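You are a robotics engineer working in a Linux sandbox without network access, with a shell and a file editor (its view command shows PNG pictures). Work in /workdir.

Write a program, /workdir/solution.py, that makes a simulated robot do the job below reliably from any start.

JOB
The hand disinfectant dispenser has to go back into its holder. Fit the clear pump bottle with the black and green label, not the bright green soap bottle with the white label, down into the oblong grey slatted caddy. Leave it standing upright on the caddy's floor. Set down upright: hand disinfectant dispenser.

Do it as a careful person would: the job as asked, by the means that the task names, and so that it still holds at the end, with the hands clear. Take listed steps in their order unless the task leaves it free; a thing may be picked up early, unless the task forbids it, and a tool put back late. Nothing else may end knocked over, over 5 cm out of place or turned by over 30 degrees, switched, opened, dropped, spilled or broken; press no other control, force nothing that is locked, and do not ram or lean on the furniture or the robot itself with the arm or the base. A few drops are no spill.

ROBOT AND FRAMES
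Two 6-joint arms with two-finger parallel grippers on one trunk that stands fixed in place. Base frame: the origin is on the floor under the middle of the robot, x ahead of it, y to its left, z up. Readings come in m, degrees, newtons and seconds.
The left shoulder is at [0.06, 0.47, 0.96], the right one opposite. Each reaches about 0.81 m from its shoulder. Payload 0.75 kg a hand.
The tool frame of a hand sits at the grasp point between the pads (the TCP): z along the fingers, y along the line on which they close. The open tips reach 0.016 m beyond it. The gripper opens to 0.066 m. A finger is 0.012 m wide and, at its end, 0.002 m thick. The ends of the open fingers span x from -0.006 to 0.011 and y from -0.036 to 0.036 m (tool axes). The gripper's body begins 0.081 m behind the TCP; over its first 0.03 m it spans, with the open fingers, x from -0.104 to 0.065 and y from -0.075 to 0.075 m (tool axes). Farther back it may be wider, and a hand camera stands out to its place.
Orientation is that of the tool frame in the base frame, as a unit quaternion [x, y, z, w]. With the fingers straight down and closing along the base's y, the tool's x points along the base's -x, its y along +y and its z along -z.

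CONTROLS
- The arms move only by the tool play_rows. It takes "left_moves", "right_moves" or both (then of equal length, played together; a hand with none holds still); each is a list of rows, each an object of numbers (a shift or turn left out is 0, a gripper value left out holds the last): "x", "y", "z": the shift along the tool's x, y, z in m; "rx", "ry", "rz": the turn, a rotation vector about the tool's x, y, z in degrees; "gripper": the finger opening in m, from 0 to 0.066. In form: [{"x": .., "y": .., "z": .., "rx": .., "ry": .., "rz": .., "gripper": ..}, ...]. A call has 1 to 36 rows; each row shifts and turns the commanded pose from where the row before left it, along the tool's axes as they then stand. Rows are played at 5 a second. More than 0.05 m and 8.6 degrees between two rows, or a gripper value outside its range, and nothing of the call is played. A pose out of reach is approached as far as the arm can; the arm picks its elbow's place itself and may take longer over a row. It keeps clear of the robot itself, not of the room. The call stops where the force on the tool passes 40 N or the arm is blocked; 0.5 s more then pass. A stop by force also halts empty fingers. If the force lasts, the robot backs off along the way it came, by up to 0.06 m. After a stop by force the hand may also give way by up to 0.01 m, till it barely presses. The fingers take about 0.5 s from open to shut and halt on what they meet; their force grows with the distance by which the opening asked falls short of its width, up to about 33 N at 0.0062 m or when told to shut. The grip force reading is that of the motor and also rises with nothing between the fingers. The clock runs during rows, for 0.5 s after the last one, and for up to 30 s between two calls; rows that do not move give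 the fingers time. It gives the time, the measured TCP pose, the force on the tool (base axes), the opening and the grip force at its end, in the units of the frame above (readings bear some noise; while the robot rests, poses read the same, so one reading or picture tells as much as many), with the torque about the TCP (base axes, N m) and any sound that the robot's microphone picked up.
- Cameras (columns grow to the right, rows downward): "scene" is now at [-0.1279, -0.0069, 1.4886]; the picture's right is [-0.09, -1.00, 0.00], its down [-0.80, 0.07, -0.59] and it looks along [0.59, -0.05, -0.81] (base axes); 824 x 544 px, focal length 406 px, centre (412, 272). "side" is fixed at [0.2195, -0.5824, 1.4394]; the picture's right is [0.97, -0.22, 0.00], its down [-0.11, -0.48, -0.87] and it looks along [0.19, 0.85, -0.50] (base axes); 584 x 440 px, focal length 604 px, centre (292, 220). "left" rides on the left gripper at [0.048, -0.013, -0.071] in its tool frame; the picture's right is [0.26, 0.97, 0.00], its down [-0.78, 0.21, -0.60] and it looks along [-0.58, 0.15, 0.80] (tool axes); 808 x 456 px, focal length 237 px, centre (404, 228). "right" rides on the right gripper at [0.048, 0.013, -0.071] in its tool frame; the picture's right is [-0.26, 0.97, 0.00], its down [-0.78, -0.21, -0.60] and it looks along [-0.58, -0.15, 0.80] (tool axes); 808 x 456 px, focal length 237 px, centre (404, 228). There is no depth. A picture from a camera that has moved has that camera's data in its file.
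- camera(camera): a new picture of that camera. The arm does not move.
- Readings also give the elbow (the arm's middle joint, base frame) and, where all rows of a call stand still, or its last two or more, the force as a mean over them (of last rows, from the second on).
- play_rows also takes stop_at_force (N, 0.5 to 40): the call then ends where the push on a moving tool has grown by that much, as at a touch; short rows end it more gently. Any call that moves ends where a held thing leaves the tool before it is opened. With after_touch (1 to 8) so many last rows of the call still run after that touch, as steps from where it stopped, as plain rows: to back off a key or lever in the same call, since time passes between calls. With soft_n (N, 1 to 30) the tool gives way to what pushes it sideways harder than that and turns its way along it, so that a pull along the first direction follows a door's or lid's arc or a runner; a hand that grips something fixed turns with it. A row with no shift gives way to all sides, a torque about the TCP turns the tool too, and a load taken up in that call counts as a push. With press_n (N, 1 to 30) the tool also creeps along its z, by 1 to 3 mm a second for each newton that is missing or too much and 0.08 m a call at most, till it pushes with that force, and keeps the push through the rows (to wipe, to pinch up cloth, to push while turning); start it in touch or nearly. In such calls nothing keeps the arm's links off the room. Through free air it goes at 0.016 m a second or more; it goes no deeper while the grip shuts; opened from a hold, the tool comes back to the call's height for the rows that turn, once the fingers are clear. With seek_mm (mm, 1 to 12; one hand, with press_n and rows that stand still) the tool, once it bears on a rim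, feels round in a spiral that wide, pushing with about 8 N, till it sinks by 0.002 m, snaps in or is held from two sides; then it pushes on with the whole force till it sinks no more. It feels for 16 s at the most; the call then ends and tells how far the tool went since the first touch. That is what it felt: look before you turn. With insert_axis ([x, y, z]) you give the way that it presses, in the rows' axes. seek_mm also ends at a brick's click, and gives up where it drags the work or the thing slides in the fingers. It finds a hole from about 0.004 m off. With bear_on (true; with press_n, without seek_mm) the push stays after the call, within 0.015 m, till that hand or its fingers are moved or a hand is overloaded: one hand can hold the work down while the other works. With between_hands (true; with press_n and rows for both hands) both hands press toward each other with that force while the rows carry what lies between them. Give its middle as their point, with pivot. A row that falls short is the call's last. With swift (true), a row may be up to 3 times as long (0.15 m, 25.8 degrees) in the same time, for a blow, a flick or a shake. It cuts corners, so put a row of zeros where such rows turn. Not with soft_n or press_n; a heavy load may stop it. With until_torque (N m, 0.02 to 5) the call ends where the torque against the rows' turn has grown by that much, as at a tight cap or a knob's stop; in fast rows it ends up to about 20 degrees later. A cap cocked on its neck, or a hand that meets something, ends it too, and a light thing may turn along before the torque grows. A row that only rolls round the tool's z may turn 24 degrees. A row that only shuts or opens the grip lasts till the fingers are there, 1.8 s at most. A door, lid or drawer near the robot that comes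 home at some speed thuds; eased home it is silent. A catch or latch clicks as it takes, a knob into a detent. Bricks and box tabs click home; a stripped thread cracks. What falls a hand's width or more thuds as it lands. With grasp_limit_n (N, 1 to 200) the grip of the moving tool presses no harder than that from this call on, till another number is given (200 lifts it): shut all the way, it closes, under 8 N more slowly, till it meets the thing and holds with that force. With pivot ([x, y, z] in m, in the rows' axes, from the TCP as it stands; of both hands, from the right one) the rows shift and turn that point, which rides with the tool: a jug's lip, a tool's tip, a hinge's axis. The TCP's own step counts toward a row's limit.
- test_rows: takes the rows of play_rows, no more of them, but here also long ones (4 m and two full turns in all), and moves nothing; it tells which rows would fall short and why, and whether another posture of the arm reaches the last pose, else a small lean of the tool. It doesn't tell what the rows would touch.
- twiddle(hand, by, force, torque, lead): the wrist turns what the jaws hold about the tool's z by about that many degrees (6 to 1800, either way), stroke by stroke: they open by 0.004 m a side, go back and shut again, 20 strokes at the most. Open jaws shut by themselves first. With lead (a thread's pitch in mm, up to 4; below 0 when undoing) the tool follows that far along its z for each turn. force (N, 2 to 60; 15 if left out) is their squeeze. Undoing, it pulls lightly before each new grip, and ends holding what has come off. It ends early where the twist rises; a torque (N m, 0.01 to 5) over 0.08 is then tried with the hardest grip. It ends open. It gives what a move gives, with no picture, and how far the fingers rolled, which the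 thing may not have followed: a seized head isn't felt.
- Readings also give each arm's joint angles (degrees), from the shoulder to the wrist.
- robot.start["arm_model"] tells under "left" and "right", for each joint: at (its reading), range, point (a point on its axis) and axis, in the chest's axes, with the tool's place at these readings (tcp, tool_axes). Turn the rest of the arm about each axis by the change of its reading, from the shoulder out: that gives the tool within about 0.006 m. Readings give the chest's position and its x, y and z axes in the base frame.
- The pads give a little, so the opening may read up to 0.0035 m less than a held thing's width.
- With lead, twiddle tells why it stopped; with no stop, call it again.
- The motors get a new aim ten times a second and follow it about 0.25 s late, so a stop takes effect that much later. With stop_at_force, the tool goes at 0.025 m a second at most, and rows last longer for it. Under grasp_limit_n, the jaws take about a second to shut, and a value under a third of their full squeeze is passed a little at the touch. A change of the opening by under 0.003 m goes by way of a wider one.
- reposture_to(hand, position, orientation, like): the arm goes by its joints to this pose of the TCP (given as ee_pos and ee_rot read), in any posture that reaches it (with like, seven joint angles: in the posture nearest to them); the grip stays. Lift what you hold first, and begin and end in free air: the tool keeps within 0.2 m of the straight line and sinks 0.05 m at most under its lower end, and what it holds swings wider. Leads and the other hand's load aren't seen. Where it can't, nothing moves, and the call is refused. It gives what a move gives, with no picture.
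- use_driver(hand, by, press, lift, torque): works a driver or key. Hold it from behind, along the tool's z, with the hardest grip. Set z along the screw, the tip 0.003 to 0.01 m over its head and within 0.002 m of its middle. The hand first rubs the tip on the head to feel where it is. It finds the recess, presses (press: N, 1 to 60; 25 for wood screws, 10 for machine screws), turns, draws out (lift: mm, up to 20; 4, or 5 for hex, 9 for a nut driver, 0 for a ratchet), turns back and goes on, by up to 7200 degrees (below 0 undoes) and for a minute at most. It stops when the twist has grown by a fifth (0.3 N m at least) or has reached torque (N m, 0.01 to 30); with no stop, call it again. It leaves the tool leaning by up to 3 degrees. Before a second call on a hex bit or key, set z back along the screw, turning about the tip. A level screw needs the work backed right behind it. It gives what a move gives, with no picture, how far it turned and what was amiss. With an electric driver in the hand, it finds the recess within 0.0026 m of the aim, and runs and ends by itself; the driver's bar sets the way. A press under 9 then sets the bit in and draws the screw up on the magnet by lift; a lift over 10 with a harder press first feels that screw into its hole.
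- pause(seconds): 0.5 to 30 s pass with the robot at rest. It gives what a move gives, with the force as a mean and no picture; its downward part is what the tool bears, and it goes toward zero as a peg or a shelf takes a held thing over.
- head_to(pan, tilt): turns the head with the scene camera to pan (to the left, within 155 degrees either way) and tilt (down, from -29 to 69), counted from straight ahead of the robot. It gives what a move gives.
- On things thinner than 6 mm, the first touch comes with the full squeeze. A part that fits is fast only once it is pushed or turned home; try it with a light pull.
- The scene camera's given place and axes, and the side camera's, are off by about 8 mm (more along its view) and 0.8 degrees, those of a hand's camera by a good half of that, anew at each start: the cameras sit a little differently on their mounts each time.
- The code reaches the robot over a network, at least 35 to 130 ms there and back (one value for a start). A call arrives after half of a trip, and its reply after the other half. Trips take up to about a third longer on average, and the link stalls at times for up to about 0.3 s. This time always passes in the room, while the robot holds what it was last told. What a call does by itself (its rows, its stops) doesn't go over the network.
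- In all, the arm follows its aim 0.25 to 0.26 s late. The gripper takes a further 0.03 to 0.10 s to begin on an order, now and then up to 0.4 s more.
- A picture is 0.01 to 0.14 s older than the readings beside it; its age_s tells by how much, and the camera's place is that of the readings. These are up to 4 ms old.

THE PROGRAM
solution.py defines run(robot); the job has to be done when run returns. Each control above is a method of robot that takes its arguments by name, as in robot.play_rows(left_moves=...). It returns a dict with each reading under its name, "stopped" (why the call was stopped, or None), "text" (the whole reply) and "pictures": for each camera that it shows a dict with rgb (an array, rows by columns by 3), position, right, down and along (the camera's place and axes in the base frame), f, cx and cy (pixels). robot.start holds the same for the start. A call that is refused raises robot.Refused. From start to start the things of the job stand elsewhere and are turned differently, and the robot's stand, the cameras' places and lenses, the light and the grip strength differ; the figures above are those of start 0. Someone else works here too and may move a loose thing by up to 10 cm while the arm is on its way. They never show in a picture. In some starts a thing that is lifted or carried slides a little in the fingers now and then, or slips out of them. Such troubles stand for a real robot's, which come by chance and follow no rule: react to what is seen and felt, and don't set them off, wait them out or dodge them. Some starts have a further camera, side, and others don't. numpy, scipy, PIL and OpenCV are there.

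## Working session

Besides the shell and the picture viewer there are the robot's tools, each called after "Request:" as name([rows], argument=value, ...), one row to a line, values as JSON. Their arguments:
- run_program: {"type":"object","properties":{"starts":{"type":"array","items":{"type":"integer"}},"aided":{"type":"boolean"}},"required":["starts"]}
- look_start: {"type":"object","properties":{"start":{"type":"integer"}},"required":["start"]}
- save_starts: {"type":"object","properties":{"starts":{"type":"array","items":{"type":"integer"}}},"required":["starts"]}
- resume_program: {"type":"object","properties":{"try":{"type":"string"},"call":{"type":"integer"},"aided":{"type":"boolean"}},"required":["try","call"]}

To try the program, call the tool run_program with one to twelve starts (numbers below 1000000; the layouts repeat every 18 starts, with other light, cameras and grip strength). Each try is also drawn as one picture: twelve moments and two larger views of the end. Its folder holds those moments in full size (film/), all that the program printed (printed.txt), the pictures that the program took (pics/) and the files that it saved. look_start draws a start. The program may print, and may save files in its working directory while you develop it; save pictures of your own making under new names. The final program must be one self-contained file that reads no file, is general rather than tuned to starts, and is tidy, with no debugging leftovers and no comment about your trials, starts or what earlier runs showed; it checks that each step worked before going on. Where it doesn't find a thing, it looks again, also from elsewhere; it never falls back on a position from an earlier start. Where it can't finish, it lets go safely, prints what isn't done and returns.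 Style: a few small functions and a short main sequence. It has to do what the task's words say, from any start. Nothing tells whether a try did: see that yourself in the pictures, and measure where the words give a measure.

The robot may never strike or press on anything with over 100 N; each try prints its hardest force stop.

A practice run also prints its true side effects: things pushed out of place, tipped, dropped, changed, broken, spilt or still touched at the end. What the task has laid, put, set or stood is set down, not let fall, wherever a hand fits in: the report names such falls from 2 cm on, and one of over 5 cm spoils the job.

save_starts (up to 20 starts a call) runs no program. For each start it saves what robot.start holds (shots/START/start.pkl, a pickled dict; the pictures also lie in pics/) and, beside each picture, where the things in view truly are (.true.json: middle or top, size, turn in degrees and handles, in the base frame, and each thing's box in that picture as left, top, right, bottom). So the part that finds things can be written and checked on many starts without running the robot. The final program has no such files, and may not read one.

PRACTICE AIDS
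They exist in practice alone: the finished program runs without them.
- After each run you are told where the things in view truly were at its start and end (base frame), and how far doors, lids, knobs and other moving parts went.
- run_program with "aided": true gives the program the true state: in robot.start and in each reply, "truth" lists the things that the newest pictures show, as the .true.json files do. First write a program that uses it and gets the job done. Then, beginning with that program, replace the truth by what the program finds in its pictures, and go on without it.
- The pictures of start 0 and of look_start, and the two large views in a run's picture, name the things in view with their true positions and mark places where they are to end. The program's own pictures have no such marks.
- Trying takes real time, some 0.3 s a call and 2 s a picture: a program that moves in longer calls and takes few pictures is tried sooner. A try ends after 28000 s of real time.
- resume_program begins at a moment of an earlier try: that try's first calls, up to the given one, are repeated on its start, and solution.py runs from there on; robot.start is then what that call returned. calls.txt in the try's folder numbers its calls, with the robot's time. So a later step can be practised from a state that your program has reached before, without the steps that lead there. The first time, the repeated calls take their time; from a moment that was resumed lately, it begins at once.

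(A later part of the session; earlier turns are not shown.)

Request:
run_program(starts=[236,237,238,239,240,241,242,243,244,245,246,247])

```text
start 236: the program ran to its end; ended at 79 s after 63 calls; force stops 0; side effects: none; picture: runs/039_start236/film.png
truly, at the start (base frame, m): hand disinfectant bottle middle [0.451, 0.117, 0.974], turned 38.0 degrees; sink caddy top [0.46, -0.08, 0.907], turned -90.0 degrees; disinfectant pump middle [0.449, 0.109, 1.065], slid to -0.0 (shut 0.0, open 0.009); steel wool tuft middle [0.458, -0.145, 0.915], turned -90.0 degrees; sink caddy middle [0.46, -0.08, 0.926], turned -90.0 degrees; drip tray middle [0.46, -0.08, 0.908], turned -90.0 degrees; dish brush middle [0.54, 0.42, 0.92], turned -90.0 degrees; store cupboard drawer middle [0.55, -0.092, 0.777], slid to 0.0 (shut 0.0, open 0.595); dish cloth middle [0.711, 0.119, 0.914], its own corners [[0.672, 0.15, 0.901], [0.628, 0.075, 0.902], [0.794, 0.048, 0.901], [0.803, 0.218, 0.904]], 29% lying open
truly, at the end (base frame, m): hand disinfectant bottle middle [0.467, -0.08, 0.981], turned 87.0 degrees; sink caddy top [0.46, -0.08, 0.907], turned -90.0 degrees; sink plug middle [0.36, -0.6, 0.913], turned -90.0 degrees; dish brush middle [0.54, 0.42, 0.92], turned -90.0 degrees; mug middle [0.61, 0.63, 0.947], turned -120.0 degrees; teaspoon middle [0.57, 0.79, 0.907], turned -80.0 degrees; sink plug middle [0.36, -0.9, 0.913], turned -90.0 degrees
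truly, parts that move: disinfectant pump slides from 0 (shut) to 9 (open) mm: -0 at the start, -0 to -0 on the way, -0 at the end; store cupboard drawer slides from 0 (shut) to 595 (open) mm: 0 at the start, 0 to 0 on the way, 0 at the end
Trouble: the bottle slid in the fingers
The dispenser stands in the caddy.

start 237: the program ran to its end; ended at 47 s after 37 calls; force stops 1, the hardest at 40 N; side effects: none; picture: runs/039_start237/film.png
truly, at the start (base frame, m): hand disinfectant bottle middle [0.537, 0.083, 0.974], turned 44.0 degrees; sink caddy top [0.51, -0.13, 0.907], turned -90.0 degrees; steel wool tuft middle [0.508, -0.194, 0.915], turned -90.0 degrees; sink caddy middle [0.51, -0.13, 0.926], turned -90.0 degrees; drip tray middle [0.51, -0.13, 0.908], turned -90.0 degrees; disinfectant pump middle [0.535, 0.074, 1.065], slid to -0.0 (shut 0.0, open 0.009); teaspoon middle [0.62, 0.74, 0.907], turned -80.0 degrees; mug middle [0.66, 0.58, 0.947], turned -120.0 degrees; measuring jug middle [0.665, 0.95, 0.972], turned -70.0 degrees; store cupboard drawer middle [0.6, -0.142, 0.777], slid to 0.0 (shut 0.0, open 0.595)
truly, at the end (base frame, m): hand disinfectant bottle middle [0.541, 0.087, 0.974], turned 44.0 degrees; sink caddy top [0.51, -0.13, 0.907], turned -90.0 degrees; sink plug middle [0.41, -0.65, 0.913], turned -90.0 degrees; mug middle [0.66, 0.58, 0.947], turned -120.0 degrees; dish brush middle [0.59, 0.37, 0.92], turned -90.0 degrees; teaspoon middle [0.62, 0.74, 0.907], turned -80.0 degrees
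truly, parts that move: disinfectant pump slides from 0 (shut) to 9 (open) mm: -0 at the start, -0 to -0 on the way, -0 at the end; store cupboard drawer slides from 0 (shut) to 595 (open) mm: 0 at the start, 0 to 0 on the way, 0 at the end; pan cupboard drawer slides from 0 (shut) to 595 (open) mm: 0 at the start, 0 to 0 on the way, 0 at the end
Trouble: stopped in row 3 (right hand): the force on the tool passed its limit at 40 N (the readings are from after the stop); the commanded pose is now the measured one
Not done: the dispenser is not seen standing in the caddy, as no arm reaches the bottle

start 238: the program ran to its end; ended at 55 s after 43 calls; force stops 0; side effects: none; picture: runs/039_start238/film.png
truly, at the start (base frame, m): hand disinfectant bottle middle [0.37, 0.233, 0.974], turned -15.0 degrees; sink caddy top [0.46, -0.03, 0.907], turned -90.0 degrees; disinfectant pump middle [0.362, 0.23, 1.065], slid to -0.0 (shut 0.0, open 0.009); steel wool tuft middle [0.458, -0.095, 0.915], turned -90.0 degrees; sink caddy middle [0.46, -0.03, 0.926], turned -90.0 degrees; drip tray middle [0.46, -0.03, 0.908], turned -90.0 degrees; dish brush middle [0.54, 0.47, 0.92], turned -90.0 degrees; store cupboard drawer middle [0.55, -0.042, 0.777], slid to 0.0 (shut 0.0, open 0.595)
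truly, at the end (base frame, m): hand disinfectant bottle middle [0.456, -0.033, 0.981], turned -90.0 degrees; sink caddy top [0.46, -0.03, 0.907], turned -90.0 degrees; sink plug middle [0.36, -0.55, 0.913], turned -90.0 degrees; dish brush middle [0.54, 0.47, 0.92], turned -90.0 degrees; mug middle [0.61, 0.68, 0.947], turned -120.0 degrees; sink plug middle [0.36, -0.85, 0.913], turned -90.0 degrees
truly, parts that move: disinfectant pump slides from 0 (shut) to 9 (open) mm: -0 at the start, -0 to -0 on the way, -0 at the end; store cupboard drawer slides from 0 (shut) to 595 (open) mm: 0 at the start, 0 to 0 on the way, 0 at the end; pan cupboard drawer slides from 0 (shut) to 595 (open) mm: 0 at the start, 0 to 0 on the way, 0 at the end
The dispenser stands in the caddy.

start 239: the program ran to its end; ended at 57 s after 44 calls; force stops 0; side effects: none; picture: runs/039_start239/film.png
truly, at the start (base frame, m): hand disinfectant bottle middle [0.321, 0.233, 0.974], turned -4.0 degrees; sink caddy top [0.46, -0.08, 0.907], turned -90.0 degrees; disinfectant pump middle [0.314, 0.229, 1.065], slid to -0.0 (shut 0.0, open 0.009); sink caddy middle [0.46, -0.08, 0.926], turned -90.0 degrees; drip tray middle [0.46, -0.08, 0.908], turned -90.0 degrees; steel wool tuft middle [0.458, -0.144, 0.915], turned -90.0 degrees; dish brush middle [0.54, 0.42, 0.92], turned -90.0 degrees; store cupboard drawer middle [0.55, -0.092, 0.777], slid to 0.0 (shut 0.0, open 0.595)
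truly, at the end (base frame, m): hand disinfectant bottle middle [0.463, -0.063, 0.981], turned -83.0 degrees; sink caddy top [0.46, -0.08, 0.907], turned -90.0 degrees; sink plug middle [0.36, -0.6, 0.913], turned -90.0 degrees; dish brush middle [0.54, 0.42, 0.92], turned -90.0 degrees; mug middle [0.61, 0.63, 0.947], turned -120.0 degrees; teaspoon middle [0.57, 0.79, 0.907], turned -80.0 degrees
truly, parts that move: disinfectant pump slides from 0 (shut) to 9 (open) mm: -0 at the start, -0 to -0 on the way, -0 at the end; store cupboard drawer slides from 0 (shut) to 595 (open) mm: 0 at the start, 0 to 0 on the way, 0 at the end; pan cupboard drawer slides from 0 (shut) to 595 (open) mm: 0 at the start, 0 to 0 on the way, 0 at the end
The dispenser stands in the caddy.

start 240: the program ran to its end; ended at 52 s after 41 calls; force stops 0; side effects: none; picture: runs/039_start240/film.png
truly, at the start (base frame, m): hand disinfectant bottle middle [0.29, 0.157, 0.974], turned -70.0 degrees; sink caddy top [0.46, -0.08, 0.907], turned -90.0 degrees; disinfectant pump middle [0.283, 0.162, 1.065], slid to -0.0 (shut 0.0, open 0.009); sink caddy middle [0.46, -0.08, 0.926], turned -90.0 degrees; steel wool tuft middle [0.458, -0.144, 0.915], turned -90.0 degrees; drip tray middle [0.46, -0.08, 0.908], turned -90.0 degrees; dish brush middle [0.54, 0.42, 0.92], turned -90.0 degrees; store cupboard drawer middle [0.55, -0.092, 0.777], slid to 0.0 (shut 0.0, open 0.595)
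truly, at the end (base frame, m): hand disinfectant bottle middle [0.459, -0.056, 0.981], turned -85.0 degrees; sink caddy top [0.46, -0.08, 0.907], turned -90.0 degrees; sink plug middle [0.36, -0.6, 0.913], turned -90.0 degrees; dish brush middle [0.54, 0.42, 0.92], turned -90.0 degrees; mug middle [0.61, 0.63, 0.947], turned -120.0 degrees; teaspoon middle [0.57, 0.79, 0.907], turned -80.0 degrees
truly, parts that move: disinfectant pump slides from 0 (shut) to 9 (open) mm: -0 at the start, -0 to -0 on the way, -0 at the end; store cupboard drawer slides from 0 (shut) to 595 (open) mm: 0 at the start, 0 to 0 on the way, 0 at the end
The dispenser stands in the caddy.

start 241: the program ran to its end; ended at 51 s after 42 calls; force stops 0; side effects: none; picture: runs/039_start241/film.png
truly, at the start (base frame, m): hand disinfectant bottle middle [0.508, 0.291, 0.974], turned 30.0 degrees; sink caddy top [0.51, -0.03, 0.907], turned -90.0 degrees; disinfectant pump middle [0.504, 0.283, 1.065], slid to -0.0 (shut 0.0, open 0.009); steel wool tuft middle [0.508, -0.094, 0.915], turned -90.0 degrees; sink caddy middle [0.51, -0.03, 0.926], turned -90.0 degrees; drip tray middle [0.51, -0.03, 0.908], turned -90.0 degrees; dish brush middle [0.59, 0.47, 0.92], turned -90.0 degrees
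truly, at the end (base frame, m): hand disinfectant bottle middle [0.51, -0.009, 0.981], turned -79.0 degrees; sink caddy top [0.51, -0.03, 0.907], turned -90.0 degrees; sink plug middle [0.41, -0.55, 0.913], turned -90.0 degrees; dish brush middle [0.59, 0.47, 0.92], turned -90.0 degrees; sink plug middle [0.41, -0.85, 0.913], turned -90.0 degrees; mug middle [0.66, 0.68, 0.947], turned -120.0 degrees
truly, parts that move: disinfectant pump slides from 0 (shut) to 9 (open) mm: -0 at the start, -0 to -0 on the way, -0 at the end; store cupboard drawer slides from 0 (shut) to 595 (open) mm: 0 at the start, 0 to 0 on the way, 0 at the end; pan cupboard drawer slides from 0 (shut) to 595 (open) mm: 0 at the start, 0 to 0 on the way, 0 at the end
The dispenser stands in the caddy.

start 242: the program ran to its end; ended at 55 s after 47 calls; force stops 0; side effects: none; picture: runs/039_start242/film.png
truly, at the start (base frame, m): hand disinfectant bottle middle [0.563, 0.205, 0.974], turned 179.0 degrees; sink caddy top [0.51, -0.03, 0.907], turned -90.0 degrees; steel wool tuft middle [0.508, -0.094, 0.915], turned -90.0 degrees; sink caddy middle [0.51, -0.03, 0.926], turned -90.0 degrees; drip tray middle [0.51, -0.03, 0.908], turned -90.0 degrees; teaspoon middle [0.62, 0.84, 0.907], turned -80.0 degrees; disinfectant pump middle [0.57, 0.21, 1.065], slid to -0.0 (shut 0.0, open 0.009); mug middle [0.66, 0.68, 0.947], turned -120.0 degrees
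truly, at the end (base frame, m): hand disinfectant bottle middle [0.506, -0.01, 0.981], turned 110.0 degrees; sink caddy top [0.51, -0.03, 0.907], turned -90.0 degrees; sink plug middle [0.41, -0.55, 0.913], turned -90.0 degrees; dish brush middle [0.59, 0.47, 0.92], turned -90.0 degrees; sink plug middle [0.41, -0.85, 0.913], turned -90.0 degrees; mug middle [0.66, 0.68, 0.947], turned -120.0 degrees
truly, parts that move: disinfectant pump slides from 0 (shut) to 9 (open) mm: -0 at the start, -0 to -0 on the way, -0 at the end; store cupboard drawer slides from 0 (shut) to 595 (open) mm: 0 at the start, 0 to 0 on the way, 0 at the end; pan cupboard drawer slides from 0 (shut) to 595 (open) mm: 0 at the start, 0 to 0 on the way, 0 at the end; washing-up liquid flip lid turns from 0 (shut) to 150 (open) degrees: -0 at the start, -0 to -0 on the way, -0 at the end
The dispenser stands in the caddy.

start 243: the program ran to its end; ended at 53 s after 45 calls; force stops 0; side effects: none; picture: runs/039_start243/film.png
truly, at the start (base frame, m): hand disinfectant bottle middle [0.365, 0.072, 0.974], turned -172.0 degrees; sink caddy top [0.46, -0.13, 0.907], turned -90.0 degrees; disinfectant pump middle [0.371, 0.078, 1.065], slid to -0.0 (shut 0.0, open 0.009); steel wool tuft middle [0.458, -0.194, 0.915], turned -90.0 degrees; sink caddy middle [0.46, -0.13, 0.926], turned -90.0 degrees; drip tray middle [0.46, -0.13, 0.908], turned -90.0 degrees; store cupboard drawer middle [0.55, -0.142, 0.777], slid to 0.0 (shut 0.0, open 0.595); dish brush middle [0.54, 0.37, 0.92], turned -90.0 degrees; rubber glove middle [0.673, -0.339, 0.914]
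truly, at the end (base frame, m): hand disinfectant bottle middle [0.468, -0.123, 0.981], turned -95.0 degrees; sink caddy top [0.46, -0.13, 0.907], turned -90.0 degrees; sink plug middle [0.36, -0.65, 0.913], turned -90.0 degrees; mug middle [0.61, 0.58, 0.947], turned -120.0 degrees; dish brush middle [0.54, 0.37, 0.92], turned -90.0 degrees; teaspoon middle [0.57, 0.74, 0.907], turned -80.0 degrees; rubber glove middle [0.657, -0.415, 0.924]
truly, parts that move: disinfectant pump slides from 0 (shut) to 9 (open) mm: -0 at the start, -0 to -0 on the way, -0 at the end; store cupboard drawer slides from 0 (shut) to 595 (open) mm: 0 at the start, 0 to 0 on the way, 0 at the end
The dispenser stands in the caddy.

start 244: the program ran to its end; ended at 51 s after 42 calls; force stops 0; side effects: none; picture: runs/039_start244/film.png
truly, at the start (base frame, m): hand disinfectant bottle middle [0.432, 0.161, 0.974], turned 121.0 degrees; sink caddy top [0.46, -0.08, 0.907], turned -90.0 degrees; disinfectant pump middle [0.44, 0.157, 1.065], slid to -0.0 (shut 0.0, open 0.009); sink caddy middle [0.46, -0.08, 0.926], turned -90.0 degrees; drip tray middle [0.46, -0.08, 0.908], turned -90.0 degrees; steel wool tuft middle [0.458, -0.144, 0.915], turned -90.0 degrees; dish brush middle [0.54, 0.42, 0.92], turned -90.0 degrees; store cupboard drawer middle [0.55, -0.092, 0.777], slid to 0.0 (shut 0.0, open 0.595); dish cloth middle [0.711, 0.119, 0.914], its own corners [[0.672, 0.15, 0.901], [0.628, 0.075, 0.902], [0.794, 0.048, 0.901], [0.803, 0.218, 0.904]], 29% lying open
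truly, at the end (base frame, m): hand disinfectant bottle middle [0.463, -0.06, 0.981], turned 96.0 degrees; sink caddy top [0.46, -0.08, 0.907], turned -90.0 degrees; sink plug middle [0.36, -0.6, 0.913], turned -90.0 degrees; dish brush middle [0.54, 0.42, 0.92], turned -90.0 degrees; mug middle [0.61, 0.63, 0.947], turned -120.0 degrees; teaspoon middle [0.57, 0.79, 0.907], turned -80.0 degrees
truly, parts that move: disinfectant pump slides from 0 (shut) to 9 (open) mm: -0 at the start, -0 to -0 on the way, -0 at the end; store cupboard drawer slides from 0 (shut) to 595 (open) mm: 0 at the start, 0 to 0 on the way, 0 at the end; pan cupboard drawer slides from 0 (shut) to 595 (open) mm: 0 at the start, 0 to 0 on the way, 0 at the end
The dispenser stands in the caddy.

start 245: the program ran to its end; ended at 56 s after 48 calls; force stops 0; side effects: none; picture: runs/039_start245/film.png
truly, at the start (base frame, m): hand disinfectant bottle middle [0.361, 0.139, 0.974], turned -122.0 degrees; sink caddy top [0.51, -0.13, 0.907], turned -90.0 degrees; disinfectant pump middle [0.36, 0.148, 1.065], slid to -0.0 (shut 0.0, open 0.009); sink caddy middle [0.51, -0.13, 0.926], turned -90.0 degrees; steel wool tuft middle [0.508, -0.195, 0.915], turned -90.0 degrees; drip tray middle [0.51, -0.13, 0.908], turned -90.0 degrees; dish brush middle [0.59, 0.37, 0.92], turned -90.0 degrees
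truly, at the end (base frame, m): hand disinfectant bottle middle [0.503, -0.11, 0.981], turned -89.0 degrees; sink caddy top [0.51, -0.13, 0.907], turned -90.0 degrees; sink plug middle [0.41, -0.65, 0.913], turned -90.0 degrees; mug middle [0.66, 0.58, 0.947], turned -120.0 degrees; dish brush middle [0.59, 0.37, 0.92], turned -90.0 degrees; teaspoon middle [0.62, 0.74, 0.907], turned -80.0 degrees
truly, parts that move: disinfectant pump slides from 0 (shut) to 9 (open) mm: -0 at the start, -0 to -0 on the way, -0 at the end; store cupboard drawer slides from 0 (shut) to 595 (open) mm: 0 at the start, 0 to 0 on the way, 0 at the end
The dispenser stands in the caddy.

start 246: the program ran to its end; ended at 56 s after 46 calls; force stops 0; side effects: none; picture: runs/039_start246/film.png
truly, at the start (base frame, m): hand disinfectant bottle middle [0.431, 0.126, 0.974], turned -127.0 degrees; sink caddy top [0.51, -0.23, 0.907], turned -90.0 degrees; disinfectant pump middle [0.431, 0.135, 1.065], slid to -0.0 (shut 0.0, open 0.009); sink caddy middle [0.51, -0.23, 0.926], turned -90.0 degrees; teaspoon middle [0.62, 0.64, 0.907], turned -80.0 degrees; drip tray middle [0.51, -0.23, 0.908], turned -90.0 degrees; steel wool tuft middle [0.508, -0.294, 0.915], turned -90.0 degrees; measuring jug middle [0.665, 0.85, 0.972], turned -70.0 degrees; mug middle [0.66, 0.48, 0.947], turned -120.0 degrees; tumbler middle [0.76, 0.67, 0.946], turned -90.0 degrees
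truly, at the end (base frame, m): hand disinfectant bottle middle [0.508, -0.209, 0.981], turned -91.0 degrees; sink caddy top [0.51, -0.23, 0.907], turned -90.0 degrees; sink plug middle [0.41, -0.75, 0.913], turned -90.0 degrees; disinfectant pump middle [0.503, -0.201, 1.072], slid to -0.0 (shut 0.0, open 0.009); steel wool tuft middle [0.508, -0.294, 0.915], turned -90.0 degrees; teaspoon middle [0.62, 0.64, 0.907], turned -80.0 degrees; mug middle [0.66, 0.48, 0.947], turned -120.0 degrees
truly, parts that move: disinfectant pump slides from 0 (shut) to 9 (open) mm: -0 at the start, -0 to -0 on the way, -0 at the end; store cupboard drawer slides from 0 (shut) to 595 (open) mm: 0 at the start, 0 to 0 on the way, 0 at the end; pan cupboard drawer slides from 0 (shut) to 595 (open) mm: 0 at the start, 0 to 0 on the way, 0 at the end
The dispenser stands in the caddy.

start 247: the program ran to its end; ended at 49 s after 41 calls; force stops 0; side effects: none; picture: runs/039_start247/film.png
truly, at the start (base frame, m): hand disinfectant bottle middle [0.391, 0.121, 0.974], turned 34.0 degrees; sink caddy top [0.46, -0.08, 0.907], turned -90.0 degrees; disinfectant pump middle [0.388, 0.113, 1.065], slid to -0.0 (shut 0.0, open 0.009); steel wool tuft middle [0.458, -0.145, 0.915], turned -90.0 degrees; sink caddy middle [0.46, -0.08, 0.926], turned -90.0 degrees; drip tray middle [0.46, -0.08, 0.908], turned -90.0 degrees; dish brush middle [0.54, 0.42, 0.92], turned -90.0 degrees; store cupboard drawer middle [0.55, -0.092, 0.777], slid to 0.0 (shut 0.0, open 0.595)
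truly, at the end (base frame, m): hand disinfectant bottle middle [0.464, -0.077, 0.981], turned 93.0 degrees; sink caddy top [0.46, -0.08, 0.907], turned -90.0 degrees; sink plug middle [0.36, -0.6, 0.913], turned -90.0 degrees; dish brush middle [0.54, 0.42, 0.92], turned -90.0 degrees; mug middle [0.61, 0.63, 0.947], turned -120.0 degrees; teaspoon middle [0.57, 0.79, 0.907], turned -80.0 degrees
truly, parts that move: disinfectant pump slides from 0 (shut) to 9 (open) mm: -0 at the start, -0 to -0 on the way, -0 at the end; store cupboard drawer slides from 0 (shut) to 595 (open) mm: 0 at the start, 0 to 0 on the way, 0 at the end
The dispenser stands in the caddy.
```

```bash
cd /workdir && diff core.py solution.py && wc -l core.py && cat core.py
```

```text
721 core.py
"""Stand the hand disinfectant dispenser upright in the grey caddy.

Things are found by fitting their outlines to the pictures. A pose is
[x, y, z, yaw, lean, lean] in metres and degrees, taken at the middle of the foot.
"""
from collections import namedtuple
from functools import partial
from heapq import nlargest
from itertools import product
from operator import itemgetter

import cv2
import numpy as np
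from scipy.ndimage import map_coordinates
from scipy.optimize import least_squares
from scipy.spatial.transform import Rotation, Slerp

UP = np.array([0.0, 0.0, 1.0])
COUNTER, CADDY_FLOOR, CADDY_RIM = 0.9, 0.907, 0.949
GRIP = 0.081                    # height of the grip over the bottle's foot
COLLAR = 0.134                  # height of the pump's collar over the bottle's foot
HALF_DEPTH = 0.024              # height of the bottle's axis when it has fallen over
CARRY = CADDY_RIM + 0.113       # height of the hand while it carries the bottle
OPEN, SHUT = 0.066, 0.0007
PUMP = 0.0245                   # fingers closer than this hold the pump, or nothing
LINK, HAND = 0.303, 0.2         # lengths of an arm's links, and from its wrist to the grasp point
REACH = 0.595                   # from the shoulder to the wrist

Plan = namedtuple("Plan", "arm heading pitch spot end_heading into_caddy")


class Trouble(Exception):
    """A step did not go as it should."""


# ---------------------------------------------------------------- shapes

def wrap(angle):
    return (angle + 180) % 360 - 180


def ahead(heading):
    return np.array([np.cos(np.radians(heading)), np.sin(np.radians(heading)), 0.0])


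def facing(heading, pitch):
    """Tool orientation with the fingers pitched down and closing level."""
    return Rotation.from_euler("ZY", [heading, 90 + pitch], degrees=True)


def at_height(point, z):
    return np.array([point[0], point[1], z])


def level(direction):
    return at_height(direction, 0) / np.linalg.norm(direction[:2])


def axes_of(pose):
    return Rotation.from_euler("ZYX", pose[[3, 5, 4]], degrees=True).as_matrix()


def is_lying(pose):
    return abs(pose[4]) > 45


def to_base(points, pose):
    return points @ axes_of(pose).T + pose[:3]


def to_local(point, pose):
    return (point[:3] - pose[:3]) @ axes_of(pose)


def oval(a, b, z, power=2.0):
    turn = (np.arange(40) + 0.5) * np.pi / 20
    c, s = np.cos(turn), np.sin(turn)
    r = (abs(c) ** power + abs(s) ** power) ** (-1 / power)
    return np.stack([a * r * c, b * r * s, np.full(40, z)], -1)


def oblong(a, b, z, slope=0.0, corner=0.016):
    points = oval(corner, corner, z)
    points += np.sign(points) * [a - corner, b - corner, 0]
    return points + slope * points[:, 1:2] * UP


def bottle_shape():
    """The bottle's dark parts, each convex: the liquid and strips of the label."""
    liquid = [oval(0.0345 * k, 0.023 * k, z, 2.8) for k, z in ((0.92, -0.001), (1, 0.016), (1, 0.048))]
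    x = np.array([-0.032, -0.025, -0.012, 0.004, 0.018])
    y = -0.0235 * (1 - abs(x / 0.035) ** 2.8) ** (1 / 2.8)
    label = [np.array([[x[j] * k, y[j] * k, z] for j in (i, i + 1) for k, z in ((1, 0.04), (0.97, 0.096))])
             for i in range(4)]
    return [np.concatenate(liquid)] + label


BOTTLE = bottle_shape()
CADDY = [np.concatenate([oblong(0.1025, 0.051, 0.035, -0.2), oblong(0.1, 0.049, 0.016), oblong(0.096, 0.047, 0)])]
RIM = [oblong(0.098, 0.047, 0.036, -0.21)]
FINGERTIPS = [np.array([[9, 33, 16], [-1, 33, 16], [9, 34, 16], [-6.6, 33, -12], [13, 33, -12], [15, 45.4, -12]])
              * [0.001, 0.001 * side, 0.001] for side in (1, -1)]


# ---------------------------------------------------------------- seeing

def sample(image, pixels):
    return map_coordinates(image, [pixels[..., 1], pixels[..., 0]], order=1, mode="nearest")


def edge_cue(image, pixels, steps):
    return sample(image, pixels - steps) - sample(image, pixels + steps)


def line_cue(image, pixels, steps):
    steps = 3 * steps / np.linalg.norm(steps, axis=-1, keepdims=True)
    return sample(image, pixels) - np.maximum(sample(image, pixels - steps), sample(image, pixels + steps))


class View:
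    """A picture with its camera."""

    def __init__(self, picture):
        self.rgb = cv2.GaussianBlur(np.asarray(picture["rgb"], np.float32), (0, 0), 0.8)
        self.position = np.array(picture["position"], float)
        self.axes = np.array([picture["right"], picture["down"], picture["along"]], float)
        self.f, self.centre = picture["f"], np.array([picture["cx"], picture["cy"]]) - 0.5

    def project(self, points):
        local = (points - self.position) @ self.axes.T
        return self.centre + self.f * local[..., :2] / np.maximum(local[..., 2:], 0.01)

    def scale(self, pose):
        return self.f / np.linalg.norm(pose[:3] - self.position)

    def colours(self, points):
        return np.stack([sample(self.rgb[..., c], self.project(points)) for c in range(3)], -1)

    def balanced(self, near, radius):
        """Red, green and blue as shares of the counter's colour around a place."""
        around = np.concatenate([oval(r, r, 0) for r in (radius, 0.8 * radius)]) + near[:3]
        return np.moveaxis((self.rgb + 3) / (np.median(self.colours(around), 0) + 3), -1, 0)

    def dark_edges(self, near, radius=0.075):
        """Cue for the edge of what is black or green, as the bottle is."""
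        red, green, blue = self.balanced(near, radius)
        tone = np.minimum((red + blue) / 2, red + blue - green)
        return partial(edge_cue, -np.log(np.maximum(tone, 0.33) + 0.25) / 0.35)

    def grey_edges(self, near):
        """Cue for the edge of what is bluer than the beige counter, as the caddy is."""
        red, _, blue = self.balanced(near, 0.15)
        return partial(edge_cue, np.clip(np.log((blue + 0.05) / (red + 0.05)) / 0.12, 0, 1.2))

    def bright_lines(self):
        """Cue for a thin light line, as the caddy's rim is."""
        return partial(line_cue, np.log(self.rgb[..., 2] + 20) / 0.1)


def look(robot, camera):
    return View(robot.camera(camera=camera)["pictures"][camera])


def outline(view, shape, pose, count=90):
    """Points of a shape that lie on its outline in a view, and their outward directions there."""
    pixels = [view.project(to_base(part, pose)).astype(np.float32) for part in shape]
    corners = [cv2.convexHull(p, returnPoints=False)[:, 0] for p in pixels]
    hulls = [p[c] for p, c in zip(pixels, corners)]
    gap = max(cv2.arcLength(hull, True) for hull in hulls) / count
    points, normals = [], []
    for part, corner, hull in zip(shape, corners, hulls):
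        sides = np.roll(hull, -1, 0) - hull
        ends = np.r_[0, np.cumsum(np.linalg.norm(sides, axis=1))]
        for along in np.arange(gap / 2, ends[-1], gap):
            i = np.searchsorted(ends, along) - 1
            length = ends[i + 1] - ends[i]
            share, normal = (along - ends[i]) / length, np.array([sides[i, 1], -sides[i, 0]]) / length
            beside = tuple(map(float, hull[i] + share * sides[i] + 0.5 * normal))
            if all(cv2.pointPolygonTest(other, beside, False) < 0 for other in hulls):
                points.append((1 - share) * part[corner[i]] + share * part[corner[(i + 1) % len(corner)]])
                normals.append(normal)
    return np.array(points), np.array(normals)


def contrast(cue, pixels, steps):
    """How well an outline matches: 1 where all of it is a clear edge."""
    return np.clip(cue(pixels, steps), -0.3, 1).mean(-1)


def best(scored):
    return max(scored, key=itemgetter(0))


def search(view, cue, shape, pose, radius, step=0.005, heights=(0,)):
    """Shift a shape over a grid; gives the best match and its pose."""
    points, normals = outline(view, shape, pose, 40)
    span = np.arange(-radius, radius + step / 2, step)
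    shifts = np.array(list(product(span, span, heights)))
    pixels = view.project(to_base(points, pose) + shifts[:, None])
    matches = contrast(cue, pixels, 0.9 * step * view.scale(pose) * normals)
    return matches.max(), pose + np.r_[shifts[matches.argmax()], 0, 0, 0]


def nearest_edges(cue, pixels, normals, reach):
    """The strongest edge across the outline at each of its points, and how clear it is."""
    steps = np.arange(-reach, reach + 0.01, 0.25)
    lines = pixels[:, None] + steps[:, None] * normals[:, None]
    slopes = cue(lines, normals[:, None])
    peak = (slopes * (1 - 0.3 * (steps / reach) ** 2)).argmax(1)
    weights = np.clip(slopes[np.arange(len(peak)), peak] / 0.4, 0, 1) * (abs(steps[peak]) < reach - 0.3)
    return pixels + steps[peak, None] * normals, weights


def fit(view, cue, shape, pose, spread, reaches=(0.008, 0.006, 0.004, 0.003, 0.003)):
    """Draw a shape's outline onto the edges near it; spread tells how unsure each number of the pose is."""
    first, moves = pose, np.diag(spread)[np.flatnonzero(spread)]
    change = np.zeros(len(moves))
    for reach in np.maximum(2.5, np.array(reaches) * view.scale(pose)):
        points, normals = outline(view, shape, pose)
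        edges, weights = nearest_edges(cue, view.project(to_base(points, pose)), normals, reach)

        def misfit(trial):
            off = ((view.project(to_base(points, first + trial @ moves)) - edges) * normals).sum(1)
            return np.r_[0.7 * weights * off / (1 + (3 * off / reach) ** 2) ** 0.375, trial]

        change = least_squares(misfit, change, method="lm").x
        pose = first + change @ moves
    points, normals = outline(view, shape, pose)
    return contrast(cue, view.project(to_base(points, pose)), max(1.5, 0.003 * view.scale(pose)) * normals), pose


def find_caddy(view):
    """The caddy is sought by its tint and pinned down by its rim."""
    tint, rim = view.grey_edges(np.array([0.48, 0.0, COUNTER])), view.bright_lines()
    guesses = [search(view, tint, CADDY, np.array([x, y, COUNTER, yaw, 0, 0]), 0.12, 0.008)
               for x, y, yaw in product((0.36, 0.58), (-0.3, -0.06, 0.18), range(42, 139, 12))]
    _, rough = best(search(view, rim, RIM, guess + [0, 0, 0, turn, 0, 0], 0.018, 0.002)
                    for (_, guess), turn in product(nlargest(6, guesses, itemgetter(0)), (-4, 0, 4)))
    match, pose = fit(view, rim, RIM, rough, [0.02, 0.02, 0, 15, 0, 0], (0.005, 0.004, 0.004))
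    return pose if match + search(view, tint, CADDY, pose, 0, 0.008)[0] > 0.7 else None


def fit_stance(view, near, lean):
    """The best match near a place for the bottle, standing (lean 0) or lying (lean 90 or -90), turned any way."""
    cue, lying = view.dark_edges(near), abs(lean) / 90
    feet = {yaw: near[:3] + lying * (HALF_DEPTH * UP - 0.03 * ahead(yaw - lean)) for yaw in range(0, 360, 20)}
    guesses = [search(view, cue, BOTTLE, np.r_[foot, yaw, lean, 0], 0.045) for yaw, foot in feet.items()]
    return best(fit(view, cue, BOTTLE, guess, [0.02, 0.02, 0, 40, 0, 20 * lying])
                for _, guess in nlargest(10, guesses, itemgetter(0)))


def find_bottle(view, caddy):
    """The bottle's pose: standing in the caddy, or standing or lying on the counter."""
    cue = view.dark_edges(np.array([0.45, 0.1, COUNTER]), 0.14)
    _, rough = best(search(view, cue, BOTTLE, np.array([x, y, COUNTER, yaw, 0, 0]), 0.12, 0.008)
                    for x, y, yaw in product((0.34, 0.58), (-0.3, -0.06, 0.18, 0.42), range(0, 360, 45)))
    inside = gap_to(caddy, rough) < 0
    fits = [fit_stance(view, at_height(rough, CADDY_FLOOR if inside else COUNTER), lean)
            for lean in ((0,) if inside else (0, 90, -90))]
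    match, pose = best((match * (0.94 if is_lying(pose) else 1), pose) for match, pose in fits)
    return pose if match > 0.6 else None


def gap_to(caddy, point):
    """Level distance from the caddy's outline; below zero inside it."""
    beyond = abs(to_local(point, caddy)[:2]) - [0.103, 0.052]
    return np.linalg.norm(np.maximum(beyond, 0)) + min(beyond.max(), 0)


def is_bare(view, pose, a, b):
    """Whether an oval of a surface is all of one colour."""
    rings = [oval(a * k, b * k, 0, 3) for k in np.arange(0.1, 1.05, 0.1)]
    colours = view.colours(to_base(np.concatenate(rings), pose)) + 3
    return abs(np.log(colours / np.median(colours, 0))).max() < 0.42


def stands_in(view, caddy, bottle):
    _, pose = fit(view, view.dark_edges(bottle), BOTTLE, bottle, [0.02, 0.02, 0, 10, 0, 15])
    return max(abs(pose[4:])) < 12 and all(abs(to_local(pose, caddy)[:2]) < [0.065, 0.024])


# ---------------------------------------------------------------- moving

class Arm:
    """One arm: keeps its commanded pose, its last readings and its camera's true place."""

    def __init__(self, robot, name):
        self.robot, self.name, self.reply = robot, name, robot.start
        self.side = 1 if name == "left" else -1
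        self.shoulder = np.add(robot.start["chest position"], robot.start["arm_model"][name]["point"][1])
        self.aim, self.aim_turn = self.position(), self.turn()
        self.camera_error = (0, np.zeros(6))
        self.misses = 0

    def position(self):
        return np.array(self.reply[self.name + "_ee_pos"])

    def turn(self):
        return Rotation.from_quat(self.reply[self.name + "_ee_rot"])

    def width(self):
        return self.reply[self.name + "_width"]

    def wrist(self, position, turn):
        return position - HAND * turn.apply(UP) - self.shoulder

    def slopes(self, position, turn):
        """How steeply the upper arm and the forearm rise in a pose, in radians."""
        wrist = self.wrist(position, turn)
        span = np.linalg.norm(wrist)
        return np.arcsin(wrist[2] / span) + np.array([1, -1]) * np.arccos(min(span / (2 * LINK), 1))

    def ease(self, position, turn):
        """1 for a comfortable pose, less near the arm's limits, below 0 beyond them."""
        wrist, rise = self.wrist(position, turn), self.slopes(position, turn)[1]
        span = np.linalg.norm(wrist)
        if not 0.18 < span < REACH:
            return -1
        x, y, z = turn.inv().apply(np.cos(rise) * level(wrist) + np.sin(rise) * UP)
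        bend, twist = np.degrees([np.arctan2(np.hypot(x, y), z), np.arctan2(abs(y), -x)])
        return min((REACH - span) / 0.04, (115 - bend) / 25, bend / 25, (160 - twist) / 25, 1)

    def fell_short(self):
        angle = np.degrees((self.aim_turn.inv() * self.turn()).magnitude())
        return angle > 7 or np.linalg.norm((self.position() - self.aim)[:2]) > 0.02

    def play(self, rows):
        for i in range(0, len(rows), 36):
            self.reply = self.robot.play_rows(**{self.name + "_moves": rows[i:i + 36]})
            if self.reply["stopped"] or self.fell_short():
                self.aim, self.aim_turn = self.position(), self.turn()
            if self.reply["stopped"]:
                raise Trouble(self.reply["stopped"])

    def row_to(self, position, turn):
        """The row that takes the commanded pose there, drawn in where the arm is too short."""
        wrist = self.wrist(position, turn)
        excess = 1 - np.sqrt(0.6 ** 2 - wrist[2] ** 2) / np.linalg.norm(wrist[:2])
< truncated lines 341-413 >
...e, height), facing(heading, pitch))


def grasps(arms, bottle, pitches, skews):
    """Ways to take the bottle across its narrow side, each with its merit."""
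    for arm, end, pitch, skew in product(arms, (0, 180), pitches, skews):
        heading = wrap(bottle[3] + end + skew)
        places = (bottle[:3], bottle[:3] - 0.07 * ahead(heading))
        ease = min(ease_at(arm, place, heading, pitch, COUNTER + 0.11) for place in places)
        if ease > 0:
            yield ease - (35 - pitch) / 25 - abs(skew) / 12, arm, heading, pitch


def plans_into_caddy(arms, bottle, caddy, spots):
    for merit, arm, heading, pitch in grasps([arm for arm in arms if arm.misses < 2] or arms, bottle, (35, 30), (0,)):
        for spot, slant in product(spots, (0, 5, 10, 15)):
            end_heading = caddy[3] - 90 - arm.side * (90 - slant)
            ease = ease_at(arm, spot, end_heading, pitch)
            if ease > 0.1 and abs(end_heading - heading) < 170:
                cost = slant / 30 + 5 * np.linalg.norm(spot - spots[0])
                yield merit + min(ease, 0.7) - cost, Plan(arm, heading, pitch, spot, end_heading, True)


def plans_via_counter(arms, view, bottle, caddy, spots):
    """Ways to stand the bottle on bare counter so that an arm can take it on into the caddy."""
    stops = [np.array([x, y, COUNTER]) for x in np.linspace(bottle[0], caddy[0] - 0.06, 3)
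             for y in caddy[1] + np.arange(0.15, 0.46, 0.05)]
    stops = [stop for stop in stops if gap_to(caddy, stop) > 0.08 and is_bare(view, np.r_[stop, 0, 0, 0], 0.06, 0.06)]
    ways = list(grasps(arms, bottle, (35, 30, 25), (0, -10, 10, -20, 20)))
    for stop, end_heading in product(stops, range(-90, 91, 15)):
        onward = [merit for merit, _ in plans_into_caddy(arms, np.r_[stop, end_heading, 0, 0], caddy, spots)]
        for merit, arm, heading, pitch in ways if onward else ():
            ease = ease_at(arm, stop, end_heading, pitch)
            if ease > 0 and abs(end_heading - heading) < 170:
                cost = np.linalg.norm(stop - bottle[:3]) + abs(end_heading - heading) / 500
                yield merit + ease + max(onward) - cost, Plan(arm, heading, pitch, stop, end_heading, False)


def free_spots(view, caddy):
    """Places on the caddy's floor, clear of what lies in it, the best first."""
    middle, *others = [to_base(np.array([along, -0.003, CADDY_FLOOR - COUNTER]), caddy)
                       for along in (0, 0.012, -0.012, 0.025)]
    in_sight = 0.005 * ahead(caddy[3] - 90)
    return [spot for spot in others if is_bare(view, np.r_[spot + in_sight, caddy[3:]], 0.048, 0.01)] + [middle]


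def choose_plan(arms, view, bottle, caddy):
    spots = free_spots(view, caddy)
    plans = list(plans_into_caddy(arms, bottle, caddy, spots))
    plans = plans or list(plans_via_counter(arms, view, bottle, caddy, spots))
    if not plans:
        raise Trouble("no arm reaches the bottle")
    return best(plans)[1]


def plans_to_stand_up(arms, bottle):
    """Ways to take the lying bottle's collar from above and swing it up over its foot, each with its merit."""
    heading, collar = bottle[3] - bottle[4], to_base(COLLAR * UP, bottle)
    top = at_height(to_base(0.025 * UP, bottle), COUNTER + COLLAR + 0.02)
    shares = np.linspace(0, 1, 5)
    places = [collar + (top - collar) * [share, share, np.sqrt(share)] for share in shares]
    for arm, pitch, roll, turn in product(arms, (75, 90, 105), (0, -13, 13, -26, 26), range(-120, 121, 20)):
        take = Rotation.from_rotvec(np.radians(roll) * ahead(heading)) * facing(heading, pitch)
        turns = Slerp([0, 1], Rotation.concatenate([take, facing(heading + turn, max(pitch - 85, 0))]))
        swing = list(zip(places, turns(shares)))
        ease = min(arm.ease(*pose) for pose in swing)
        if ease > 0:
            yield min(ease, 0.8) + pitch / 100 - abs(roll) / 80 - abs(turn) / 400, (arm, swing)


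# ---------------------------------------------------------------- the steps

def views(robot, arms):
    """Views of the counter: from the head in several directions, then from each hand."""
    for pan, tilt in ((3, 45), (25, 50), (-20, 50), (3, 55)):
        robot.head_to(pan=pan, tilt=tilt)
        yield look(robot, "scene")
    for arm in arms:
        arm.move(np.array([0.28, 0.1 * arm.side, 1.15]), facing(0, 80))
        view = arm.look()
        arm.park()
        yield view


def survey(robot, arms):
    """Find the caddy and the bottle, looking from elsewhere if need be."""
    caddy = None
    for view in views(robot, arms):
        seen = find_caddy(view)
        caddy = caddy if seen is None else seen
        bottle = None if caddy is None else find_bottle(view, caddy)
        if bottle is not None:
            return view, bottle, caddy
    raise Trouble("the bottle or the caddy is not in sight")


def sight_from_hand(arm, expected, leeway, leans=(3, 2)):
    """The bottle's pose as the hand's camera sees it, if it shows near the expected one."""
    view = arm.look()
    cue = view.dark_edges(expected)
    _, rough = search(view, cue, BOTTLE, expected, leeway, heights=(-0.008, 0, 0.008))
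    match, pose = fit(view, cue, BOTTLE, rough, [0.03, 0.03, 0.012, 8, *leans])
    return pose if match > 0.4 and abs(pose[3] - expected[3]) < 22 else None


def sight_from_head(view, expected, least_match):
    """Where the head camera sees the foot of the held bottle, taking its height as known."""
    cue = view.dark_edges(expected)
    match, pose = fit(view, cue, BOTTLE, search(view, cue, BOTTLE, expected, 0.05)[1], [0.02, 0.02, 0, 4, 2, 5])
    return pose[:3] if match > least_match else None


class Transfer:
    """One go at taking the bottle to the spot of a plan."""

    def __init__(self, robot, plan, bottle, caddy):
        self.robot, self.plan, self.arm, self.bottle, self.caddy = robot, plan, plan.arm, bottle, caddy
        self.spot, self.end_heading, self.skew = plan.spot, plan.end_heading, plan.heading - bottle[3]
        self.width = None           # the fingers' opening on the bottle's body
        self.to_foot = None         # from the hand's reading to where the head camera has the bottle's foot
        self.way = []               # the poses passed with the bottle in hand

    def approach(self):
        """Close in on the bottle, looking again at each stage, till it is between the fingers."""
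        arm, bottle, pitch = self.arm, self.bottle, self.plan.pitch

        def grip_point(back=0.0, up=0.0):
            place = to_base(0.06 * UP, bottle) - back * ahead(bottle[3] + self.skew)
            return at_height(place, self.bottle[2] + GRIP + up)

        stages = ((0.1, 0.145, 60, 0.06), (0.085, 0.03, pitch + 7, 0.035), (0.048, 0.012, pitch + 3, 0.02))
        for back, up, steep, leeway in stages:
            for _ in range(3):
                arm.move(grip_point(back, up), facing(bottle[3] + self.skew, steep))
                bottle = sight_from_hand(arm, np.r_[bottle[:4], 0, 0], leeway)
                if bottle is None:
                    raise Trouble("the bottle is not where it was seen")
                if up > 0.1 or abs((grip_point() - arm.position()) @ ahead(bottle[3] + self.skew + 90)) < back / 7:
                    break
        arm.move(grip_point(-0.003), facing(bottle[3] + self.skew, pitch), step=0.012)
        arm.rise_to(grip_point()[2])

    def grip(self):
        arm = self.arm
        arm.grip(0)
        if not 0.041 < arm.width() < 0.059:
            raise Trouble("the fingers did not close on the bottle's body")
        expected = np.r_[arm.position()[:2], self.bottle[2:]]
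        if np.linalg.norm(expected - self.bottle) < 0.04:
            expected = self.bottle
        foot = sight_from_head(self.follow_caddy()[0], expected, 0.58)
        self.to_foot = (expected[:3] if foot is None else foot) - arm.position()
        self.width, self.way = arm.width(), [(at_height(arm.aim, CARRY), arm.aim_turn)]

    def holds_well(self):
        return self.arm.width() > min(self.width, 0.0475) - 0.0025

    def check_hold(self):
        if not self.holds_well():
            raise Trouble("the bottle slid in the fingers")

    def follow_caddy(self):
        """Look from the head and move the spot along with the caddy; gives the view and whether it showed."""
        view = look(self.robot, "scene")
        caddy = find_caddy(view)
        if caddy is not None and self.plan.into_caddy:
            self.spot = to_base(to_local(self.spot, self.caddy), caddy)
            self.end_heading += caddy[3] - self.caddy[3]
        self.caddy = self.caddy if caddy is None else caddy
        return view, caddy is not None

    def carry_to(self, place):
        """Go there in short legs, feeling after each that the bottle is still held."""
        start, turn = self.way[-1]
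        end = at_height(place, CARRY)
        turns = Slerp([0, 1], Rotation.concatenate([turn, facing(self.end_heading, self.plan.pitch)]))
        for share in np.linspace(0, 1, 2 + int(np.linalg.norm(end - start) / 0.055))[len(self.way) > 1:]:
            self.way.append((start + share * (end - start), turns(share)))
            self.arm.hover(*self.way[-1])
            self.check_hold()

    def miss(self, why):
        """Trouble at the caddy counts against the arm, so that the other gets its turn."""
        self.arm.misses += 1
        return Trouble(why)

    def locate_foot(self):
        """The held bottle's foot. Its depth in the head camera's view is unsure, so the arm's reckoning counts too."""
        view, caddy_seen = self.follow_caddy()
        reckoned = self.arm.position() + self.to_foot
        seen = sight_from_head(view, np.r_[reckoned, self.end_heading - self.skew, 0, 0], 0.5)
        if seen is None or not caddy_seen:
            raise self.miss("the bottle is not seen over the caddy")
        ray = (seen - view.position) / np.linalg.norm(seen - view.position)
        return seen + np.clip((reckoned - seen) @ ray, -0.015, 0.018) * ray

    def centre(self):
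        """Shift the bottle till it is seen over its spot; gives how far its foot hangs under the hand."""
        arm = self.arm
        for _ in range(5):
            to_foot = self.locate_foot() - arm.position()
            along, across, _ = (self.spot - to_foot - arm.aim) @ axes_of(self.caddy)
            if abs(along) < 0.014 and abs(across) < 0.004:
                return -to_foot[2]
            self.carry_to(arm.aim + axes_of(self.caddy) @ [along * (abs(along) > 0.012), across, 0])
        raise self.miss("the bottle does not come over the caddy")

    def set_down(self):
        arm, hang = self.arm, self.centre() if self.plan.into_caddy else -self.to_foot[2]
        arm.lower_to_touch()
        self.check_hold()
        if self.plan.into_caddy and arm.position()[2] - hang > CADDY_FLOOR + 0.024:
            raise self.miss("the bottle stopped short of the caddy's floor")

    def put_back(self):
        """Stand the bottle on the last clear place of its way, or in the caddy if it has slid into it."""
        arm = self.arm
        clear = [stage for stage in self.way if gap_to(self.caddy, stage[0]) > 0.055]
        place, turn = (self.way[:1] + clear)[-1]
        if self.holds_well():
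            arm.hover(at_height(arm.aim, CARRY + 0.01), arm.aim_turn)
        elif gap_to(self.caddy, (self.way[-2][0] + self.way[-1][0]) / 2 + self.to_foot) < 0:
            place = self.caddy[:3] - self.to_foot + 0.02 * ahead(self.caddy[3])
            turn = facing(self.end_heading, self.plan.pitch)
        arm.hover(at_height(place, arm.position()[2] + 0.003), turn)
        arm.lower_to_touch()

    def check_upright(self):
        """A lean across the caddy shows only from the hand."""
        foot = at_height(self.arm.position() + 0.085 * ahead(self.end_heading), CADDY_FLOOR)
        pose = sight_from_hand(self.arm, np.r_[foot, self.end_heading - self.skew, 0, 0], 0.025, leans=(10, 2))
        if pose is None or abs(pose[4]) > 14:
            raise Trouble("the bottle is not seen upright")

    def run(self):
        """Tells whether the bottle was set down in the caddy."""
        done = attempt(self.approach, self.grip, lambda: self.carry_to(self.spot - self.to_foot), self.set_down)
        if not done and self.way and self.arm.width() > SHUT:
            attempt(self.put_back) or attempt(self.arm.lower_to_touch)
        attempt(self.arm.let_go) or self.arm.let_go()
        done = done and self.plan.into_caddy and attempt(self.check_upright)
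        self.arm.park()
        return done


def swing_up(arm, bottle, swing):
    """Take the lying bottle by its collar, turn it upright and set it on the counter."""
    take = swing[0][1]
    lookout = to_base(0.02 * UP, bottle) - 0.075 * take.apply(UP)
    x, y, _ = lookout - arm.shoulder
    untwisted = facing(np.degrees(np.arctan2(y, x)), 75)
    for turn in (untwisted, take):
        arm.move(lookout + 0.12 * UP, turn)
    arm.move(lookout)
    bottle = sight_from_hand(arm, bottle, 0.04, leans=(8, 10))
    if bottle is None:
        raise Trouble("the fallen bottle is not where it was seen")
    collar = to_base(COLLAR * UP, bottle)
    collar[2] = max(COUNTER + HALF_DEPTH, collar[2] - 0.012)
    arm.hover(collar - 0.075 * take.apply(UP), take)
    arm.move(collar, step=0.012)
    arm.lower_to_touch(collar[2] - 0.002)
    arm.grip(0)
    if not 0.012 < arm.width() < 0.044:
        raise Trouble("the fingers did not close on the bottle's collar")
    for pose in swing[1:]:
        arm.hover(*pose)
    arm.lower_to_touch()


def stand_up(arms, bottle):
    plans = list(plans_to_stand_up(arms, bottle))
    if not plans:
        raise Trouble("no arm reaches the fallen bottle")
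    arm, swing = best(plans)[1]
    attempt(lambda: swing_up(arm, bottle, swing))
    attempt(arm.let_go) or arm.let_go()
    arm.park()


def attempt(*steps):
    """Take steps in turn till one goes wrong; tells whether all went well."""
    try:
        for step in steps:
            step()
    except Trouble as trouble:
        print("Trouble:", trouble)
        return False
    return True


def run(robot):
    arms = [Arm(robot, name) for name in ("left", "right")]
    try:
        for arm in arms:
            arm.calibrate(robot.start["pictures"][arm.name])
            arm.park()
        view, bottle, caddy = survey(robot, arms)
        for _ in range(8):
            placed = False
            if is_lying(bottle):
                stand_up(arms, bottle)
            else:
                placed = Transfer(robot, choose_plan(arms, view, bottle, caddy), bottle, caddy).run()
            view, bottle, caddy = survey(robot, arms)
            if placed and stands_in(view, caddy, bottle):
                print("The dispenser stands in the caddy.")
                return
        print("Not done: the dispenser could not be set down in the caddy.")
    except (Trouble, robot.Refused) as trouble:
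        print("Not done: the dispenser is not seen standing in the caddy, as", trouble)
```

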